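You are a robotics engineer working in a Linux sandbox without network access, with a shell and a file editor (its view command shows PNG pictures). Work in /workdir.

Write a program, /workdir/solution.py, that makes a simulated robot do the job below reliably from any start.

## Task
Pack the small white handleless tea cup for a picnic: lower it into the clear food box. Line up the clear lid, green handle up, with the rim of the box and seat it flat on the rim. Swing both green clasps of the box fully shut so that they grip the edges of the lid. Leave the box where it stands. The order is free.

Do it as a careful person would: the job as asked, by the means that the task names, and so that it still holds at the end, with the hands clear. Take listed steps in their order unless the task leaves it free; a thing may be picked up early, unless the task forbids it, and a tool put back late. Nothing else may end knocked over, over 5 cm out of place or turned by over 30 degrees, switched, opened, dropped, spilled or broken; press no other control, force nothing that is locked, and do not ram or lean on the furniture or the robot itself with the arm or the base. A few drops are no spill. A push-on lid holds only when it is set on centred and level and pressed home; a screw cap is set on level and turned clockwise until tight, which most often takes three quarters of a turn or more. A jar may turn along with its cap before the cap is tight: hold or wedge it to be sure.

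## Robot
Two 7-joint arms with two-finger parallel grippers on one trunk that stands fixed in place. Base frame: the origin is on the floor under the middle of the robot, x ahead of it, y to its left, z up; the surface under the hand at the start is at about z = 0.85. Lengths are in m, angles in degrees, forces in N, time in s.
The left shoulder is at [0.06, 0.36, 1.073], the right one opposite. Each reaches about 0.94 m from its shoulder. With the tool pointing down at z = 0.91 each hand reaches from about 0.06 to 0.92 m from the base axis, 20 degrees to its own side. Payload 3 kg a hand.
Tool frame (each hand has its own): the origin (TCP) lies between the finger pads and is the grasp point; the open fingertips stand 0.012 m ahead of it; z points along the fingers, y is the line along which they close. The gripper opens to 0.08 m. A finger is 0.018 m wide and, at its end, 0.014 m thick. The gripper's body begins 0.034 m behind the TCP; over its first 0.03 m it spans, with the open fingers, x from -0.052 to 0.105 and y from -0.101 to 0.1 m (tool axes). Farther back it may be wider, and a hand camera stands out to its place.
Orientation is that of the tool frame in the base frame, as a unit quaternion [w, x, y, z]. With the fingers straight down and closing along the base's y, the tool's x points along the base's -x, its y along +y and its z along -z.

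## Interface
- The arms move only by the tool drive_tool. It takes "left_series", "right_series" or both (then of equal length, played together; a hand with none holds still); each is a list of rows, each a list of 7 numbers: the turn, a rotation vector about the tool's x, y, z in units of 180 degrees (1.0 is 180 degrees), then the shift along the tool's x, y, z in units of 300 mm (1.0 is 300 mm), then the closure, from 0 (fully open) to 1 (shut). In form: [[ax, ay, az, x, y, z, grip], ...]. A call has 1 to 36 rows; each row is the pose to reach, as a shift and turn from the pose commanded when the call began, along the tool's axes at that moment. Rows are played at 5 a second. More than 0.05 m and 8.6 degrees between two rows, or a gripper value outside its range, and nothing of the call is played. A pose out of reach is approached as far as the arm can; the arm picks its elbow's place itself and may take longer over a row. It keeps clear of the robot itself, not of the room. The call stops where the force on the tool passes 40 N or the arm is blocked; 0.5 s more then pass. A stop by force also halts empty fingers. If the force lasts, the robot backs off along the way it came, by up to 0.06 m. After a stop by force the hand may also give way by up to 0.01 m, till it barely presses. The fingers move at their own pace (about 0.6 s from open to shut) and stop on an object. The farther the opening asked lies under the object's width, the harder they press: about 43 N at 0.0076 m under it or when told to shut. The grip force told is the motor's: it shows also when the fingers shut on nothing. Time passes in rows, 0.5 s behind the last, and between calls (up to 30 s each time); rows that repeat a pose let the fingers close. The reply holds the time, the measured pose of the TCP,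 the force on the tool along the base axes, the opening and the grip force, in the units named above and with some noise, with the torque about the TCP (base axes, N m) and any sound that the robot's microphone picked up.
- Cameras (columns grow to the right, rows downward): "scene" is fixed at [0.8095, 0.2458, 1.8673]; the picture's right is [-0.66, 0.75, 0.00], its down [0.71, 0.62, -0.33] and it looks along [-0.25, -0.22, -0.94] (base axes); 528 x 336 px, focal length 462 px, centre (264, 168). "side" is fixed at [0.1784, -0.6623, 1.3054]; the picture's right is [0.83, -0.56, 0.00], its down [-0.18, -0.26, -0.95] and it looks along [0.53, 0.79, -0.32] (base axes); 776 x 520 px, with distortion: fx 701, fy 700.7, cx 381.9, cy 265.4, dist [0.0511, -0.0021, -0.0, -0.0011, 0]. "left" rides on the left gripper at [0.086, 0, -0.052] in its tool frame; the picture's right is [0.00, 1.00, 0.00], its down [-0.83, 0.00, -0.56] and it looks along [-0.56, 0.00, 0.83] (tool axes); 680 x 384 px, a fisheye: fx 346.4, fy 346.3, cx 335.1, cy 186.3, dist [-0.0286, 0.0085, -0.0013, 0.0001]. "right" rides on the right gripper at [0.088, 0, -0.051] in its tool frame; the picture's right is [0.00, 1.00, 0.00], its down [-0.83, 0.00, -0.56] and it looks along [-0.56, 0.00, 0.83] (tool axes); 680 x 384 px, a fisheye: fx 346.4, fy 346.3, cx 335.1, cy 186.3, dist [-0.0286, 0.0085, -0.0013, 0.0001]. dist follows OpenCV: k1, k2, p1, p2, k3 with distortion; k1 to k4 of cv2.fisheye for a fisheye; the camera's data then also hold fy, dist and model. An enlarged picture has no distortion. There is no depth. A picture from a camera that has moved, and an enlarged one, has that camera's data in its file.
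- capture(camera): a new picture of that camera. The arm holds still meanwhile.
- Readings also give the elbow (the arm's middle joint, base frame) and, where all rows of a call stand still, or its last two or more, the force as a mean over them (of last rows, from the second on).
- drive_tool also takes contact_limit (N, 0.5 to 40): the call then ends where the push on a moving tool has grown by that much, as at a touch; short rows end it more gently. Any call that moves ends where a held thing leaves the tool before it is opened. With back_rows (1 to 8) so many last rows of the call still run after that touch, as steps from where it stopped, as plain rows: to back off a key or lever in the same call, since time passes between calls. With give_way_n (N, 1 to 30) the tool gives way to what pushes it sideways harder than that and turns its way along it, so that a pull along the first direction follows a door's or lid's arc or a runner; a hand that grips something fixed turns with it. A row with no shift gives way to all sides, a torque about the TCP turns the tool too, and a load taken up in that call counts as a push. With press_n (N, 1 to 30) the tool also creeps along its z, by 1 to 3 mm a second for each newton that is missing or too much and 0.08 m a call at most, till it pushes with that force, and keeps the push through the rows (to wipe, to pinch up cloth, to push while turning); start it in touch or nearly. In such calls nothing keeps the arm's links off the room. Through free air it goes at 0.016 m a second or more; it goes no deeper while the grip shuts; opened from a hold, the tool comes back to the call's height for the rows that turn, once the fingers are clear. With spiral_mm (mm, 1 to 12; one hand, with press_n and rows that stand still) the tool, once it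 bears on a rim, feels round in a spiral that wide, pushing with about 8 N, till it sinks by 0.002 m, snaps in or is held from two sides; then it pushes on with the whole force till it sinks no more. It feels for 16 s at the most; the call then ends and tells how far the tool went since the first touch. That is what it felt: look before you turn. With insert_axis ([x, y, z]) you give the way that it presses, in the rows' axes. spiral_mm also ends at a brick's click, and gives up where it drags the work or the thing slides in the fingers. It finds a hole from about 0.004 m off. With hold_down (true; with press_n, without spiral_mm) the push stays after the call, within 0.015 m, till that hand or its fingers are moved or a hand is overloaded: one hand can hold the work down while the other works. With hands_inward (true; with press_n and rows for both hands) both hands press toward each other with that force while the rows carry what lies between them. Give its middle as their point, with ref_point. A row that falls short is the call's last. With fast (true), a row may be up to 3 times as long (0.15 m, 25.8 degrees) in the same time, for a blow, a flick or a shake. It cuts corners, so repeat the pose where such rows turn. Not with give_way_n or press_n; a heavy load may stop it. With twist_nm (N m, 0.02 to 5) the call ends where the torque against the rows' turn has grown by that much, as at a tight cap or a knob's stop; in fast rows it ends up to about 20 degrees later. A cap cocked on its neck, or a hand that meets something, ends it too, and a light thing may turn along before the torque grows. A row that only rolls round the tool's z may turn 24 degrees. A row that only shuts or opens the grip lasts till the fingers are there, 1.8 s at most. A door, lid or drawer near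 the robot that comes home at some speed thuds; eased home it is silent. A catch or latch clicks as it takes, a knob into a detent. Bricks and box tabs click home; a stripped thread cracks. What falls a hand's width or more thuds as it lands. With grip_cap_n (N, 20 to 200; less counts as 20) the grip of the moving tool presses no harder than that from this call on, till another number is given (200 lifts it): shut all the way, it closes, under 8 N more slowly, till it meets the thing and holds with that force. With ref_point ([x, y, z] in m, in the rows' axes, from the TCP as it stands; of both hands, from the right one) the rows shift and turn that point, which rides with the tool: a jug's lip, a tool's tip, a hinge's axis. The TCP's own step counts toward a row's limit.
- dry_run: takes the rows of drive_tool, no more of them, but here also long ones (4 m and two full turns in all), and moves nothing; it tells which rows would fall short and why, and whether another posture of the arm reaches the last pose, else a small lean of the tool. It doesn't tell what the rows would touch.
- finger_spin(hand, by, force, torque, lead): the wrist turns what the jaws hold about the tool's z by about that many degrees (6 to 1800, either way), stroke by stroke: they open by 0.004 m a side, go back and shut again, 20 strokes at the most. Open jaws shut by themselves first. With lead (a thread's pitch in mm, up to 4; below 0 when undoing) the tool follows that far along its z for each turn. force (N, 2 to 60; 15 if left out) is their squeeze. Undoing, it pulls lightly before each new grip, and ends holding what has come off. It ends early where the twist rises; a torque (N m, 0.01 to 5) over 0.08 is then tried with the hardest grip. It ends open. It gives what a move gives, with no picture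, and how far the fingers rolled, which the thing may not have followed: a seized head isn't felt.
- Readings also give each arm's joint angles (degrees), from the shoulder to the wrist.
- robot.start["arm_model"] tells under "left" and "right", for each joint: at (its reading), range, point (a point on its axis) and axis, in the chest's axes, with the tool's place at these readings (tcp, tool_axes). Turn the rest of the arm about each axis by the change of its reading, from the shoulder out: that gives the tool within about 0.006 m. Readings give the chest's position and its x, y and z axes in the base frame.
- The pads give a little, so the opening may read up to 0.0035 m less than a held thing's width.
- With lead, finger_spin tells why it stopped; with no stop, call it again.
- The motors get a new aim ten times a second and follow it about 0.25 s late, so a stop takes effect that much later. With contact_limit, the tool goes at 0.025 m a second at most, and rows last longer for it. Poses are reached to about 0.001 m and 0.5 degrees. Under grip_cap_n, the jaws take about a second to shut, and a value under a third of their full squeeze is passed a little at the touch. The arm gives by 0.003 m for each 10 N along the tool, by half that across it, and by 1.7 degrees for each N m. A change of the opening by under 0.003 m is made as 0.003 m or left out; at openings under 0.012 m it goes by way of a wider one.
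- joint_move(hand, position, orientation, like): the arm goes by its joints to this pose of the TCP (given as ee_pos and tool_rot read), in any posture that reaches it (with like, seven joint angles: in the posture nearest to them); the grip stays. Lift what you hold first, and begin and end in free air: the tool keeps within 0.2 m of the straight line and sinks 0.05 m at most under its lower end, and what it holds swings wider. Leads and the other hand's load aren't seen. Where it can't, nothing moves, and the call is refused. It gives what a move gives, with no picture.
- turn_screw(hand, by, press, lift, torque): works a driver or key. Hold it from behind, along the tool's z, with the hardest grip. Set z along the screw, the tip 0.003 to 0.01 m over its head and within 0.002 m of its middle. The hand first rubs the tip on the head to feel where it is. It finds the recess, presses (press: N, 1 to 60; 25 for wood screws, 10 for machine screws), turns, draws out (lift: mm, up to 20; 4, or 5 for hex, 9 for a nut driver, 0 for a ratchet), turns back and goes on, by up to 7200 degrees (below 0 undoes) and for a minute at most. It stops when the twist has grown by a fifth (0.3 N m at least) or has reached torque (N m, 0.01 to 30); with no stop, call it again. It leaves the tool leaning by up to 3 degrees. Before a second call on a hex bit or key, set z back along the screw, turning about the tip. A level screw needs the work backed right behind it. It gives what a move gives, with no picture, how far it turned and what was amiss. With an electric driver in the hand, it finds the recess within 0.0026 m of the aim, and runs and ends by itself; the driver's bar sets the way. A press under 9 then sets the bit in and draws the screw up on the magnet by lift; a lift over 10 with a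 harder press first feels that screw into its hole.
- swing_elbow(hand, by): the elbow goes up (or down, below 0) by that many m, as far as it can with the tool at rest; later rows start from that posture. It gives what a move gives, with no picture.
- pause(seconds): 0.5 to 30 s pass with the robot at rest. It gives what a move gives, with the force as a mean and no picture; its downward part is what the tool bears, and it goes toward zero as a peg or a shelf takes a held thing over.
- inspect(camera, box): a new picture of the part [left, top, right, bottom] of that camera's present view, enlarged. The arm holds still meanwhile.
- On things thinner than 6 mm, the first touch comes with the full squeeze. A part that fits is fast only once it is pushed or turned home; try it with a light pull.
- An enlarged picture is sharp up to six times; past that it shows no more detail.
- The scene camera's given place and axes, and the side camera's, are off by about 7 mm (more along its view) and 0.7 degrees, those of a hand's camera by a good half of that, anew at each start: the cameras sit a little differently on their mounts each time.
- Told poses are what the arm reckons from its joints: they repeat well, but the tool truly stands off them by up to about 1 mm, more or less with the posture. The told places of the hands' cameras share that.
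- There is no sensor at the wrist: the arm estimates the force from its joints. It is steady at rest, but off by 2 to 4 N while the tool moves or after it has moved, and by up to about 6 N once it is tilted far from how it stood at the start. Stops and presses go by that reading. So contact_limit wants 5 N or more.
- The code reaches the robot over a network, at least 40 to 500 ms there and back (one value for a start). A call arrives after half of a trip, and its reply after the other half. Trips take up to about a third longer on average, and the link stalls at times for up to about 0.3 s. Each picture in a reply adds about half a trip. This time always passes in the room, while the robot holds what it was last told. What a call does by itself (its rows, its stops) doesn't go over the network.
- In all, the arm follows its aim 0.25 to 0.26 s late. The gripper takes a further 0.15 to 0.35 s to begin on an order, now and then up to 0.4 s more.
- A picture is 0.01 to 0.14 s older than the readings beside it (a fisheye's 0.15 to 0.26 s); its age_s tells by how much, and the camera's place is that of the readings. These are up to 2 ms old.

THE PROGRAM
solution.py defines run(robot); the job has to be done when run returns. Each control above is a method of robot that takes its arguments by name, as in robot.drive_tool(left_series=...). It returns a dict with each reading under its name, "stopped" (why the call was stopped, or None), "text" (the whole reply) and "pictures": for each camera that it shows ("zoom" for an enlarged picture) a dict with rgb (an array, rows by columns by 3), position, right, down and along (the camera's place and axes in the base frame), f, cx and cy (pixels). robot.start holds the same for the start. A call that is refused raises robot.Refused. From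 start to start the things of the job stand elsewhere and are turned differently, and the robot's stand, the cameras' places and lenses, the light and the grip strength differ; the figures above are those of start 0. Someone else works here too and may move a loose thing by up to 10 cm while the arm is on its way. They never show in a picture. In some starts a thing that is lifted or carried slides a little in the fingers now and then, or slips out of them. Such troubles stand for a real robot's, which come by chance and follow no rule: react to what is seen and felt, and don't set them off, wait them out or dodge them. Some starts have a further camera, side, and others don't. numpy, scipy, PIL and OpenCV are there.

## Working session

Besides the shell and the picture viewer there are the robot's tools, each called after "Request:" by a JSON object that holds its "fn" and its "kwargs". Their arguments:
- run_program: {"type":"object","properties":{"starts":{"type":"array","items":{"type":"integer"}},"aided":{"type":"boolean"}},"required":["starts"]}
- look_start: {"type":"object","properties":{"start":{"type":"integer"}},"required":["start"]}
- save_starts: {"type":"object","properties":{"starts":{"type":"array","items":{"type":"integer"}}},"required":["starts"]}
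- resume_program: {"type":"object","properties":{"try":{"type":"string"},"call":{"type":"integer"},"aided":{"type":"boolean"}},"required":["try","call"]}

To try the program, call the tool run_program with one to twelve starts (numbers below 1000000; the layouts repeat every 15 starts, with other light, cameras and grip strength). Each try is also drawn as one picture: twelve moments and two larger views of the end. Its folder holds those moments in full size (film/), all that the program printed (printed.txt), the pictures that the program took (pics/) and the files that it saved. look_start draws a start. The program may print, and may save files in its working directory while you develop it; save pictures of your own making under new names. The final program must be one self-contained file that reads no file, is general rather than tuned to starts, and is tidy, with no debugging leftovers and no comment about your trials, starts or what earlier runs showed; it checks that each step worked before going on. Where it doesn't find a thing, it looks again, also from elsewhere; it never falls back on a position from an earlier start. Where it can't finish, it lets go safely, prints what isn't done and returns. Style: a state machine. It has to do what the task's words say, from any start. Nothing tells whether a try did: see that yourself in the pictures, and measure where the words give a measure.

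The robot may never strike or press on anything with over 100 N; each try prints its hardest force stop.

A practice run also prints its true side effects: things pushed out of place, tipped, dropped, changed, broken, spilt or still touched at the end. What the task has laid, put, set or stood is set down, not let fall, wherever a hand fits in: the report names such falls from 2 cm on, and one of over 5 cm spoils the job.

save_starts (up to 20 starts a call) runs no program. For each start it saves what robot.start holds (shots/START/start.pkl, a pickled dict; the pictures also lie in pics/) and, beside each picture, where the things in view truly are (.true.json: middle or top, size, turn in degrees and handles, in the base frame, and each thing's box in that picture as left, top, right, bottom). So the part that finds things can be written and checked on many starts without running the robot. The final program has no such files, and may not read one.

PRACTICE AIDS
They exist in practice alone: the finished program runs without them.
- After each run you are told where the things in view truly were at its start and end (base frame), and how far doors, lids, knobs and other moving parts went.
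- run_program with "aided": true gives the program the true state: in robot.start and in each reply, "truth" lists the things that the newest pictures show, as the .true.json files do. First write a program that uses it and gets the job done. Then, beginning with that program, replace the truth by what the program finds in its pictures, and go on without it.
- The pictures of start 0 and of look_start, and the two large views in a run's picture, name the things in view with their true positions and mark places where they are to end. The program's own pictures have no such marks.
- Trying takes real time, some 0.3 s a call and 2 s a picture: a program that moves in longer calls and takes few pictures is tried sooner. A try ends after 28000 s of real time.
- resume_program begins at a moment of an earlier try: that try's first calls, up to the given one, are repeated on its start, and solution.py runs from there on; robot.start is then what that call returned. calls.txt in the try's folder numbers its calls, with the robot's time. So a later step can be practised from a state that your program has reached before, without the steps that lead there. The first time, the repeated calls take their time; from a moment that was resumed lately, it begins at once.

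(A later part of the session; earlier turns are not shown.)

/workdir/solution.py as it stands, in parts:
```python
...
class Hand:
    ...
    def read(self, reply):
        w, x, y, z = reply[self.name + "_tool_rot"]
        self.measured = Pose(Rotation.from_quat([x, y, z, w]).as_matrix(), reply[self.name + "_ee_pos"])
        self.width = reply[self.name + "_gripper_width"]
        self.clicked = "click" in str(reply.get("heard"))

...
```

Request:
{"fn": "run_program", "kwargs": {"starts": [31002,47113,58229,69340,70451,81562,92673,103784,214895,325906,436017,547128], "aided": false}}

```text
start 31002: the program ran to its end; ended at 199 s after 128 calls; force stops 0; side effects: none; picture: runs/040_start31002/film.png
truly, at the start (base frame, m): small tea cup middle [0.742, 0.242, 0.885], turned 96.0 degrees; clear food box middle [0.65, -0.01, 0.891], turned 114.0 degrees; clear box lid middle [0.683, -0.209, 0.869], turned 180.0 degrees; clear box top [0.65, -0.01, 0.933], turned 114.0 degrees; green box clasp middle [0.556, -0.051, 0.913], turned to 100.0 degrees (shut 0.0, open 150.0); green box clasp middle [0.744, 0.031, 0.913], turned to 100.0 degrees (shut 0.0, open 150.0); mug middle [0.86, 0.23, 0.897], turned 110.0 degrees
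truly, at the end (base frame, m): small tea cup middle [0.647, -0.014, 0.889], turned -1.0 degrees; clear food box middle [0.647, -0.012, 0.891], turned 114.0 degrees; clear box lid middle [0.647, -0.012, 0.947], turned 114.0 degrees; clear box top [0.647, -0.012, 0.933], turned 114.0 degrees; green box clasp middle [0.568, -0.047, 0.932], turned to -0.0 degrees (shut 0.0, open 150.0); green box clasp middle [0.726, 0.023, 0.932], turned to 0.0 degrees (shut 0.0, open 150.0)
truly, parts that move: green box clasp turns from 0 (shut) to 150 (open) degrees: 100 at the start, 100 to 100 on the way, 100 at the end; green box clasp turns from 0 (shut) to 150 (open) degrees: 100 at the start, 100 to 100 on the way, 100 at the end; top drawer unit drawer slides from 0 (shut) to 663 (open) mm: 0 at the start, 0 to 0 on the way, 0 at the end; second drawer unit drawer slides from 0 (shut) to 663 (open) mm: 0 at the start, 0 to 0 on the way, 0 at the end; green box clasp turns from 0 (shut) to 150 (open) degrees: 100.1 at the start, 100.1 to 100.1 on the way, 100.1 at the end; green box clasp turns from 0 (shut) to 150 (open) degrees: 63.5 at the start, 63.5 to 63.5 on the way, 63.5 at the end; green box clasp turns from 0 (shut) to 150 (open) degrees: 18.1 at the start, 0.1 to 18.1 on the way, 0.1 at the end; green box clasp turns from 0 (shut) to 150 (open) degrees: 57.6 at the start, 57.6 to 57.6 on the way, 57.6 at the end
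The cup is packed, the lid is seated and both clasps are shut.

start 47113: the program ran to its end; ended at 227 s after 133 calls; force stops 0; side effects: none; picture: runs/040_start47113/film.png
truly, at the start (base frame, m): small tea cup middle [0.601, 0.332, 0.885], turned -130.0 degrees; clear food box middle [0.611, 0.042, 0.891], turned 116.0 degrees; clear box lid middle [0.629, -0.252, 0.869], turned -136.0 degrees; clear box top [0.611, 0.042, 0.933], turned 116.0 degrees; green box clasp middle [0.519, -0.003, 0.913], turned to 100.0 degrees (shut 0.0, open 150.0); green box clasp middle [0.703, 0.087, 0.913], turned to 100.0 degrees (shut 0.0, open 150.0)
truly, at the end (base frame, m): small tea cup middle [0.612, 0.044, 0.889], turned -166.0 degrees; clear food box middle [0.612, 0.042, 0.891], turned 116.0 degrees; clear box lid middle [0.613, 0.042, 0.947], turned 116.0 degrees; clear box top [0.612, 0.042, 0.933], turned 116.0 degrees; green box clasp middle [0.535, 0.004, 0.932], turned to 0.1 degrees (shut 0.0, open 150.0); green box clasp middle [0.69, 0.081, 0.932], turned to 0.0 degrees (shut 0.0, open 150.0)
truly, parts that move: green box clasp turns from 0 (shut) to 150 (open) degrees: 100 at the start, 100 to 100 on the way, 100 at the end; green box clasp turns from 0 (shut) to 150 (open) degrees: 100 at the start, 100 to 100 on the way, 100 at the end; top drawer unit drawer slides from 0 (shut) to 663 (open) mm: 0 at the start, 0 to 0 on the way, 0 at the end; second drawer unit drawer slides from 0 (shut) to 663 (open) mm: 0 at the start, 0 to 0 on the way, 0 at the end; green box clasp turns from 0 (shut) to 150 (open) degrees: 100.1 at the start, 100.1 to 100.1 on the way, 100.1 at the end; green box clasp turns from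 0 (shut) to 150 (open) degrees: 100.1 at the start, 100.1 to 100.1 on the way, 100.1 at the end; green box clasp turns from 0 (shut) to 150 (open) degrees: 100.1 at the start, 100.1 to 100.1 on the way, 100.1 at the end; green box clasp turns from 0 (shut) to 150 (open) degrees: 54.3 at the start, 54.3 to 54.3 on the way, 54.3 at the end
The cup is packed, the lid is seated and both clasps are shut.

start 58229: the program ran to its end; ended at 196 s after 131 calls; force stops 0; side effects: none; picture: runs/040_start58229/film.png
truly, at the start (base frame, m): small tea cup middle [0.702, 0.219, 0.885], turned -101.0 degrees; clear food box middle [0.663, 0.003, 0.891], turned -70.0 degrees; clear box lid middle [0.619, -0.24, 0.869], turned -94.0 degrees; clear box top [0.663, 0.003, 0.933], turned -70.0 degrees; green box clasp middle [0.76, 0.037, 0.913], turned to 100.0 degrees (shut 0.0, open 150.0); green box clasp middle [0.566, -0.032, 0.913], turned to 100.0 degrees (shut 0.0, open 150.0)
truly, at the end (base frame, m): small tea cup middle [0.662, 0.001, 0.889], turned 174.0 degrees; clear food box middle [0.661, 0.002, 0.891], turned -70.0 degrees; clear box lid middle [0.661, 0.002, 0.947], turned -70.0 degrees; clear box top [0.661, 0.002, 0.933], turned -70.0 degrees; green box clasp middle [0.742, 0.031, 0.932], turned to 0.0 degrees (shut 0.0, open 150.0); green box clasp middle [0.58, -0.027, 0.932], turned to 0.1 degrees (shut 0.0, open 150.0)
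truly, parts that move: green box clasp turns from 0 (shut) to 150 (open) degrees: 100 at the start, 100 to 100 on the way, 100 at the end; green box clasp turns from 0 (shut) to 150 (open) degrees: 100 at the start, 100 to 100.1 on the way, 100.1 at the end; top drawer unit drawer slides from 0 (shut) to 663 (open) mm: 0 at the start, 0 to 0 on the way, 0 at the end; kettle switch turns from 0 (shut) to 14 (open) degrees: 0 at the start, 0 to 0 on the way, 0 at the end; second drawer unit drawer slides from 0 (shut) to 663 (open) mm: 0 at the start, 0 to 0 on the way, 0 at the end; green box clasp turns from 0 (shut) to 150 (open) degrees: 100 at the start, 100 to 100.1 on the way, 100.1 at the end; green box clasp turns from 0 (shut) to 150 (open) degrees: 62.9 at the start, 62.9 to 62.9 on the way, 62.9 at the end; green box clasp turns from 0 (shut) to 150 (open) degrees: 100.1 at the start, 100.1 to 100.1 on the way, 100.1 at the end
The cup is packed, the lid is seated and both clasps are shut.

start 69340: the program ran to its end; ended at 211 s after 126 calls; force stops 0; side effects: none; picture: runs/040_start69340/film.png
truly, at the start (base frame, m): small tea cup middle [0.51, 0.259, 0.885], turned 66.0 degrees; clear food box middle [0.561, -0.029, 0.891], turned -179.0 degrees; clear box lid middle [0.635, -0.249, 0.869], turned -52.0 degrees; clear box top [0.561, -0.029, 0.933], turned -179.0 degrees; green box clasp middle [0.563, -0.132, 0.913], turned to 100.0 degrees (shut 0.0, open 150.0); green box clasp middle [0.559, 0.074, 0.913], turned to 100.0 degrees (shut 0.0, open 150.0); mug middle [0.81, 0.18, 0.897], turned 110.0 degrees
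truly, at the end (base frame, m): small tea cup middle [0.561, -0.031, 0.889], turned 67.0 degrees; clear food box middle [0.561, -0.031, 0.891], turned -179.0 degrees; clear box lid middle [0.562, -0.031, 0.947], turned 1.0 degrees; clear box top [0.561, -0.031, 0.933], turned -179.0 degrees; green box clasp middle [0.564, -0.117, 0.932], turned to 0.0 degrees (shut 0.0, open 150.0); green box clasp middle [0.559, 0.055, 0.932], turned to 0.1 degrees (shut 0.0, open 150.0)
truly, parts that move: green box clasp turns from 0 (shut) to 150 (open) degrees: 100 at the start, 100 to 100 on the way, 100 at the end; green box clasp turns from 0 (shut) to 150 (open) degrees: 100 at the start, 100 to 100 on the way, 100 at the end; top drawer unit drawer slides from 0 (shut) to 663 (open) mm: 0 at the start, 0 to 0 on the way, 0 at the end; second drawer unit drawer slides from 0 (shut) to 663 (open) mm: 0 at the start, 0 to 0 on the way, 0 at the end; green box clasp turns from 0 (shut) to 150 (open) degrees: 100 at the start, 100 to 100.1 on the way, 100.1 at the end; green box clasp turns from 0 (shut) to 150 (open) degrees: 100 at the start, 100 to 100.1 on the way, 100.1 at the end; green box clasp turns from 0 (shut) to 150 (open) degrees: 54.3 at the start, 0.1 to 54.3 on the way, 0.1 at the end; green box clasp turns from 0 (shut) to 150 (open) degrees: 100.1 at the start, 100.1 to 100.1 on the way, 100.1 at the end
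The cup is packed, the lid is seated and both clasps are shut.

start 70451: the program ran to its end; ended at 242 s after 135 calls; force stops 0; side effects: none; picture: runs/040_start70451/film.png
truly, at the start (base frame, m): small tea cup middle [0.759, 0.262, 0.885], turned 114.0 degrees; clear food box middle [0.663, 0.109, 0.891], turned 130.0 degrees; clear box lid middle [0.751, -0.249, 0.869], turned 37.0 degrees; clear box top [0.663, 0.109, 0.933], turned 130.0 degrees; green box clasp middle [0.585, 0.042, 0.913], turned to 100.0 degrees (shut 0.0, open 150.0); green box clasp middle [0.741, 0.175, 0.913], turned to 100.0 degrees (shut 0.0, open 150.0)
truly, at the end (base frame, m): small tea cup middle [0.667, 0.109, 0.889], turned -160.0 degrees; clear food box middle [0.664, 0.11, 0.891], turned 130.0 degrees; clear box lid middle [0.665, 0.111, 0.947], turned -49.0 degrees; clear box top [0.664, 0.11, 0.933], turned 130.0 degrees; green box clasp middle [0.599, 0.054, 0.932], turned to 0.1 degrees (shut 0.0, open 150.0); green box clasp middle [0.73, 0.166, 0.932], turned to 0.0 degrees (shut 0.0, open 150.0)
truly, parts that move: green box clasp turns from 0 (shut) to 150 (open) degrees: 100 at the start, 100 to 100 on the way, 100 at the end; green box clasp turns from 0 (shut) to 150 (open) degrees: 100 at the start, 100 to 100 on the way, 100 at the end; top drawer unit drawer slides from 0 (shut) to 663 (open) mm: 0 at the start, 0 to 0 on the way, 0 at the end; kettle switch turns from 0 (shut) to 14 (open) degrees: 0 at the start, 0 to 0 on the way, 0 at the end; second drawer unit drawer slides from 0 (shut) to 663 (open) mm: 0 at the start, 0 to 0 on the way, 0 at the end; green box clasp turns from 0 (shut) to 150 (open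) degrees: 100.1 at the start, 100.1 to 100.1 on the way, 100.1 at the end; green box clasp turns from 0 (shut) to 150 (open) degrees: 59.8 at the start, 0.1 to 59.8 on the way, 0.1 at the end; green box clasp turns from 0 (shut) to 150 (open) degrees: 61 at the start, 61 to 61 on the way, 61 at the end
The cup is packed, the lid is seated and both clasps are shut.

start 81562: the program ran to its end; ended at 186 s after 129 calls; force stops 0; side effects: none; picture: runs/040_start81562/film.png
truly, at the start (base frame, m): small tea cup middle [0.581, 0.355, 0.885], turned 96.0 degrees; clear food box middle [0.648, 0.207, 0.891], turned 97.0 degrees; clear box lid middle [0.636, -0.186, 0.869], turned -19.0 degrees; clear box top [0.648, 0.207, 0.933], turned 97.0 degrees; green box clasp middle [0.546, 0.194, 0.913], turned to 100.0 degrees (shut 0.0, open 150.0); green box clasp middle [0.75, 0.219, 0.913], turned to 100.0 degrees (shut 0.0, open 150.0); lunch plate middle [0.9, 0.03, 0.862], turned -90.0 degrees; mug middle [0.86, 0.23, 0.897], turned 110.0 degrees
truly, at the end (base frame, m): small tea cup middle [0.65, 0.208, 0.889], turned 74.0 degrees; clear food box middle [0.649, 0.207, 0.891], turned 97.0 degrees; clear box lid middle [0.649, 0.207, 0.947], turned 97.0 degrees; clear box top [0.649, 0.207, 0.933], turned 97.0 degrees; green box clasp middle [0.564, 0.196, 0.932], turned to -0.0 degrees (shut 0.0, open 150.0); green box clasp middle [0.735, 0.218, 0.932], turned to -0.0 degrees (shut 0.0, open 150.0)
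truly, parts that move: green box clasp turns from 0 (shut) to 150 (open) degrees: 100 at the start, 58.6 to 100 on the way, 58.6 at the end; green box clasp turns from 0 (shut) to 150 (open) degrees: 100 at the start, 100 to 100 on the way, 100 at the end; top drawer unit drawer slides from 0 (shut) to 663 (open) mm: 0 at the start, 0 to 0 on the way, 0 at the end; right pot cupboard door turns from 0 (shut) to 108 (open) degrees: 0 at the start, 0 to 0 on the way, 0 at the end; second drawer unit drawer slides from 0 (shut) to 663 (open) mm: 0 at the start, 0 to 0 on the way, 0 at the end; green box clasp turns from 0 (shut) to 150 (open) degrees: 100.1 at the start, 100.1 to 100.1 on the way, 100.1 at the end; green box clasp turns from 0 (shut) to 150 (open) degrees: 63.1 at the start, 63.1 to 63.1 on the way, 63.1 at the end; green box clasp turns from 0 (shut) to 150 (open) degrees: 100.1 at the start, 100.1 to 100.1 on the way, 100.1 at the end
The cup is packed, the lid is seated and both clasps are shut.

start 92673: the program ran to its end; ended at 248 s after 137 calls; force stops 0; side effects: none; picture: runs/040_start92673/film.png
truly, at the start (base frame, m): small tea cup middle [0.591, 0.328, 0.885], turned 176.0 degrees; clear food box middle [0.621, 0.183, 0.891], turned 161.0 degrees; clear box lid middle [0.616, -0.102, 0.869], turned -106.0 degrees; clear box top [0.621, 0.183, 0.933], turned 161.0 degrees; green box clasp middle [0.587, 0.086, 0.913], turned to 100.0 degrees (shut 0.0, open 150.0); green box clasp middle [0.655, 0.28, 0.913], turned to 100.0 degrees (shut 0.0, open 150.0); lunch plate middle [0.9, 0.03, 0.862], turned -90.0 degrees
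truly, at the end (base frame, m): small tea cup middle [0.621, 0.183, 0.889], turned -173.0 degrees; clear food box middle [0.621, 0.182, 0.891], turned 162.0 degrees; clear box lid middle [0.621, 0.182, 0.947], turned 162.0 degrees; clear box top [0.621, 0.182, 0.933], turned 162.0 degrees; green box clasp middle [0.594, 0.1, 0.932], turned to 0.1 degrees (shut 0.0, open 150.0); green box clasp middle [0.648, 0.264, 0.932], turned to 0.0 degrees (shut 0.0, open 150.0)
truly, parts that move: green box clasp turns from 0 (shut) to 150 (open) degrees: 100 at the start, 100 to 100.1 on the way, 100.1 at the end; green box clasp turns from 0 (shut) to 150 (open) degrees: 100 at the start, 100 to 100 on the way, 100 at the end; top drawer unit drawer slides from 0 (shut) to 663 (open) mm: 0 at the start, 0 to 0 on the way, 0 at the end; second drawer unit drawer slides from 0 (shut) to 663 (open) mm: 0 at the start, 0 to 0 on the way, 0 at the end; green box clasp turns from 0 (shut) to 150 (open) degrees: 100 at the start, 100 to 100.1 on the way, 100.1 at the end; green box clasp turns from 0 (shut) to 150 (open) degrees: 100.1 at the start, 100.1 to 100.1 on the way, 100.1 at the end; green box clasp turns from 0 (shut) to 150 (open) degrees: 61.4 at the start, 0.1 to 61.4 on the way, 0.1 at the end; green box clasp turns from 0 (shut) to 150 (open) degrees: 100.1 at the start, 100.1 to 100.1 on the way, 100.1 at the end
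The cup is packed, the lid is seated and both clasps are shut.

start 103784: the program ran to its end; ended at 223 s after 131 calls; force stops 0; side effects: none; picture: runs/040_start103784/film.png
truly, at the start (base frame, m): small tea cup middle [0.702, 0.219, 0.885], turned -101.0 degrees; clear food box middle [0.663, 0.003, 0.891], turned -70.0 degrees; clear box lid middle [0.619, -0.24, 0.869], turned -94.0 degrees; clear box top [0.663, 0.003, 0.933], turned -70.0 degrees; green box clasp middle [0.76, 0.037, 0.913], turned to 100.0 degrees (shut 0.0, open 150.0); green box clasp middle [0.566, -0.032, 0.913], turned to 100.0 degrees (shut 0.0, open 150.0); mug middle [0.86, 0.18, 0.897], turned 110.0 degrees
truly, at the end (base frame, m): small tea cup middle [0.66, 0.003, 0.889], turned 174.0 degrees; clear food box middle [0.661, 0.002, 0.891], turned -71.0 degrees; clear box lid middle [0.661, 0.002, 0.947], turned -70.0 degrees; clear box top [0.661, 0.002, 0.933], turned -71.0 degrees; green box clasp middle [0.742, 0.031, 0.932], turned to 0.0 degrees (shut 0.0, open 150.0); green box clasp middle [0.58, -0.027, 0.932], turned to 0.1 degrees (shut 0.0, open 150.0)
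truly, parts that move: green box clasp turns from 0 (shut) to 150 (open) degrees: 100 at the start, 100 to 100 on the way, 100 at the end; green box clasp turns from 0 (shut) to 150 (open) degrees: 100 at the start, 100 to 100.1 on the way, 100.1 at the end; top drawer unit drawer slides from 0 (shut) to 663 (open) mm: 0 at the start, 0 to 0 on the way, 0 at the end; kettle switch turns from 0 (shut) to 14 (open) degrees: 0 at the start, 0 to 0 on the way, 0 at the end; green box clasp turns from 0 (shut) to 150 (open) degrees: 100 at the start, 100 to 100.1 on the way, 100.1 at the end; second drawer unit drawer slides from 0 (shut) to 663 (open) mm: 0 at the start, 0 to 0 on the way, 0 at the end; green box clasp turns from 0 (shut) to 150 (open) degrees: 66 at the start, 66 to 66 on the way, 66 at the end; green box clasp turns from 0 (shut) to 150 (open) degrees: 100.1 at the start, 100.1 to 100.1 on the way, 100.1 at the end
The cup is packed, the lid is seated and both clasps are shut.

start 214895: the program ran to its end; ended at 203 s after 136 calls; force stops 0; side effects: none; picture: runs/040_start214895/film.png
truly, at the start (base frame, m): small tea cup middle [0.73, 0.152, 0.885], turned -30.0 degrees; clear food box middle [0.616, -0.002, 0.891], turned 179.0 degrees; clear box lid middle [0.59, -0.241, 0.869], turned 39.0 degrees; clear box top [0.616, -0.002, 0.933], turned 179.0 degrees; green box clasp middle [0.614, -0.105, 0.913], turned to 100.0 degrees (shut 0.0, open 150.0); green box clasp middle [0.618, 0.101, 0.913], turned to 100.0 degrees (shut 0.0, open 150.0)
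truly, at the end (base frame, m): small tea cup middle [0.615, -0.004, 0.889], turned 119.0 degrees; clear food box middle [0.616, -0.002, 0.891], turned 179.0 degrees; clear box lid middle [0.617, -0.003, 0.947], turned -1.0 degrees; clear box top [0.616, -0.002, 0.933], turned 179.0 degrees; green box clasp middle [0.615, -0.089, 0.932], turned to 0.1 degrees (shut 0.0, open 150.0); green box clasp middle [0.618, 0.084, 0.932], turned to -0.0 degrees (shut 0.0, open 150.0)
truly, parts that move: green box clasp turns from 0 (shut) to 150 (open) degrees: 100 at the start, 100 to 100 on the way, 100 at the end; green box clasp turns from 0 (shut) to 150 (open) degrees: 100 at the start, -0 to 100 on the way, -0 at the end; top drawer unit drawer slides from 0 (shut) to 663 (open) mm: 0 at the start, 0 to 0 on the way, 0 at the end; second drawer unit drawer slides from 0 (shut) to 663 (open) mm: 0 at the start, 0 to 0 on the way, 0 at the end; green box clasp turns from 0 (shut) to 150 (open) degrees: 100 at the start, 100 to 100 on the way, 100 at the end; green box clasp turns from 0 (shut) to 150 (open) degrees: 100.1 at the start, 100.1 to 100.1 on the way, 100.1 at the end; green box clasp turns from 0 (shut) to 150 (open) degrees: 56.1 at the start, 56.1 to 56.1 on the way, 56.1 at the end; green box clasp turns from 0 (shut) to 150 (open) degrees: 11.1 at the start, -0 to 11.1 on the way, -0 at the end
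The cup is packed, the lid is seated and both clasps are shut.

start 325906: the program ran to its end; ended at 215 s after 136 calls; force stops 0; side effects: none; picture: runs/040_start325906/film.png
truly, at the start (base frame, m): small tea cup middle [0.574, 0.367, 0.885], turned -90.0 degrees; clear food box middle [0.561, 0.079, 0.891], turned 179.0 degrees; clear box lid middle [0.572, -0.207, 0.869], turned -11.0 degrees; clear box top [0.561, 0.079, 0.933], turned 179.0 degrees; green box clasp middle [0.559, -0.024, 0.913], turned to 100.0 degrees (shut 0.0, open 150.0); green box clasp middle [0.563, 0.182, 0.913], turned to 100.0 degrees (shut 0.0, open 150.0)
truly, at the end (base frame, m): small tea cup middle [0.562, 0.078, 0.889], turned -91.0 degrees; clear food box middle [0.561, 0.078, 0.891], turned 179.0 degrees; clear box lid middle [0.562, 0.078, 0.947], turned -1.0 degrees; clear box top [0.561, 0.078, 0.933], turned 179.0 degrees; green box clasp middle [0.559, -0.008, 0.932], turned to 0.1 degrees (shut 0.0, open 150.0); green box clasp middle [0.563, 0.164, 0.932], turned to -0.0 degrees (shut 0.0, open 150.0)
truly, parts that move: green box clasp turns from 0 (shut) to 150 (open) degrees: 100 at the start, 0.1 to 100 on the way, 0.1 at the end; green box clasp turns from 0 (shut) to 150 (open) degrees: 100 at the start, -0 to 100 on the way, -0 at the end; right pot cupboard door turns from 0 (shut) to 108 (open) degrees: 0 at the start, 0 to 0 on the way, 0 at the end; top drawer unit drawer slides from 0 (shut) to 663 (open) mm: 0 at the start, 0 to 0 on the way, 0 at the end; second drawer unit drawer slides from 0 (shut) to 663 (open) mm: 0 at the start, 0 to 0 on the way, 0 at the end; green box clasp turns from 0 (shut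) to 150 (open) degrees: 100.1 at the start, 100.1 to 100.1 on the way, 100.1 at the end; green box clasp turns from 0 (shut) to 150 (open) degrees: 57.9 at the start, -0 to 57.9 on the way, -0 at the end; green box clasp turns from 0 (shut) to 150 (open) degrees: -0 at the start, -0 to -0 on the way, -0 at the end
The cup is packed, the lid is seated and both clasps are shut.

start 436017: the program ran to its end; ended at 224 s after 133 calls; force stops 0; side effects: none; picture: runs/040_start436017/film.png
truly, at the start (base frame, m): small tea cup middle [0.742, 0.242, 0.885], turned 96.0 degrees; clear food box middle [0.65, -0.01, 0.891], turned 114.0 degrees; clear box lid middle [0.683, -0.209, 0.869], turned 180.0 degrees; clear box top [0.65, -0.01, 0.933], turned 114.0 degrees; green box clasp middle [0.556, -0.051, 0.913], turned to 100.0 degrees (shut 0.0, open 150.0); green box clasp middle [0.744, 0.031, 0.913], turned to 100.0 degrees (shut 0.0, open 150.0); mug middle [0.86, 0.23, 0.897], turned 110.0 degrees
truly, at the end (base frame, m): small tea cup middle [0.65, -0.011, 0.889], turned -1.0 degrees; clear food box middle [0.648, -0.01, 0.891], turned 113.0 degrees; clear box lid middle [0.648, -0.01, 0.947], turned 113.0 degrees; clear box top [0.648, -0.01, 0.933], turned 113.0 degrees; green box clasp middle [0.569, -0.045, 0.932], turned to -0.0 degrees (shut 0.0, open 150.0); green box clasp middle [0.727, 0.024, 0.932], turned to 0.0 degrees (shut 0.0, open 150.0)
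truly, parts that move: green box clasp turns from 0 (shut) to 150 (open) degrees: 100 at the start, 100 to 100 on the way, 100 at the end; green box clasp turns from 0 (shut) to 150 (open) degrees: 100 at the start, 100 to 100 on the way, 100 at the end; top drawer unit drawer slides from 0 (shut) to 663 (open) mm: 0 at the start, 0 to 0 on the way, 0 at the end; second drawer unit drawer slides from 0 (shut) to 663 (open) mm: 0 at the start, 0 to 0 on the way, 0 at the end; green box clasp turns from 0 (shut) to 150 (open) degrees: 100.1 at the start, 100.1 to 100.1 on the way, 100.1 at the end; green box clasp turns from 0 (shut) to 150 (open) degrees: 64.1 at the start, 64.1 to 64.1 on the way, 64.1 at the end; green box clasp turns from 0 (shut) to 150 (open) degrees: 17.7 at the start, 0.1 to 17.7 on the way, 0.1 at the end; green box clasp turns from 0 (shut) to 150 (open) degrees: 58.2 at the start, 7.4 to 58.2 on the way, 7.4 at the end
The cup is packed, the lid is seated and both clasps are shut.

start 547128: the program ran to its end; ended at 196 s after 131 calls; force stops 0; side effects: none; picture: runs/040_start547128/film.png
truly, at the start (base frame, m): small tea cup middle [0.591, 0.328, 0.885], turned 176.0 degrees; clear food box middle [0.621, 0.183, 0.891], turned 161.0 degrees; clear box lid middle [0.616, -0.102, 0.869], turned -106.0 degrees; clear box top [0.621, 0.183, 0.933], turned 161.0 degrees; green box clasp middle [0.587, 0.086, 0.913], turned to 100.0 degrees (shut 0.0, open 150.0); green box clasp middle [0.655, 0.28, 0.913], turned to 100.0 degrees (shut 0.0, open 150.0)
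truly, at the end (base frame, m): small tea cup middle [0.623, 0.184, 0.889], turned -174.0 degrees; clear food box middle [0.622, 0.184, 0.891], turned 161.0 degrees; clear box lid middle [0.621, 0.184, 0.947], turned 161.0 degrees; clear box top [0.622, 0.184, 0.933], turned 161.0 degrees; green box clasp middle [0.593, 0.102, 0.932], turned to 0.1 degrees (shut 0.0, open 150.0); green box clasp middle [0.651, 0.265, 0.932], turned to 0.0 degrees (shut 0.0, open 150.0)
truly, parts that move: green box clasp turns from 0 (shut) to 150 (open) degrees: 100 at the start, 100 to 100 on the way, 100 at the end; green box clasp turns from 0 (shut) to 150 (open) degrees: 100 at the start, 100 to 100 on the way, 100 at the end; top drawer unit drawer slides from 0 (shut) to 663 (open) mm: 0 at the start, 0 to 0 on the way, 0 at the end; right pot cupboard door turns from 0 (shut) to 108 (open) degrees: 0 at the start, 0 to 0 on the way, 0 at the end; second drawer unit drawer slides from 0 (shut) to 663 (open) mm: 0 at the start, 0 to 0 on the way, 0 at the end; green box clasp turns from 0 (shut) to 150 (open) degrees: 100.1 at the start, 100.1 to 100.1 on the way, 100.1 at the end; green box clasp turns from 0 (shut) to 150 (open) degrees: 55.2 at the start, 0.1 to 55.2 on the way, 0.1 at the end; green box clasp turns from 0 (shut) to 150 (open) degrees: 56.8 at the start, 0.1 to 56.8 on the way, 0.1 at the end
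The cup is packed, the lid is seated and both clasps are shut.
```

```bash
cd /workdir && cmp solution.py dev/final_v2.py && echo same && wc -l solution.py && python3 -c "import ast;ast.parse(open('solution.py').read());print('parses')" && grep -nE "open\(|pickle|imread|imwrite|truth|np\.load|\.save\(|DEBUG|debug" solution.py; echo "--- comments/docstring words"; grep -niE "trial|earlier run|start [0-9]|practice|aided" solution.py; sed -n 1,40p solution.py
```

```text
same
1073 solution.py
parses
--- comments/docstring words
"""Packs the tea cup into the food box, seats the lid on it and shuts both clasps.

Everything is found in the pictures of the two hand cameras, which are first calibrated on the box.
Lengths are in m and angles in degrees. The frames of box and lid stand on their foot, x lengthwise.
"""
import itertools

import cv2
import numpy as np
from scipy.optimize import least_squares
from scipy.spatial.transform import Rotation

X, Y, Z = np.eye(3)

# The robot
SHOULDER = np.array([0.06, 0.36, 1.073])
ARM_LENGTH, WRIST_LENGTH, WRIST_OFFSET = 0.715, 0.207, 0.088
CAMERA_PLACE, CAMERA_AXIS = np.array([0.087, 0, -0.052]), np.array([-0.56, 0, 0.83])
FULL_OPENING, FINGER_WIDTH, FINGERTIP = 0.08, 0.018, 0.012

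# The counter and the things on it
COUNTER = 0.85
CLUTTER_FROM, CLUTTER_HEIGHT = 0.66, 0.097  # other things stand at the back of the counter
TRAVEL = COUNTER + 0.17
CUP_RADIUS, CUP_FOOT_RADIUS, CUP_HEIGHT = 0.0305, 0.029, 0.07
HALF_LENGTH, HALF_WIDTH = 0.084, 0.062
BOX_FLOOR, BOX_HEIGHT = 0.004, 0.083
SEAT = 0.078                        # height of the seated lid's foot
HANDLE_HEIGHT = 0.035
HINGE = np.array([0.0865, 0, 0.066])
HEEL = np.array([0.003, 0, 0.0238])  # a shut clasp's outer corner, from its hinge
CLASP_SECTION = np.array([HEEL, [-0.008, 0, 0.0247], [-0.003, 0, 0.011], [0.003, 0, 0.011]])
CLASP_WIDTH = 0.066
CLASP_SHUT = 7.0


# ---------------------------------------------------------------- geometry

def unit(v):
    return v / (np.linalg.norm(v, axis=-1, keepdims=True) + 1e-12)
```

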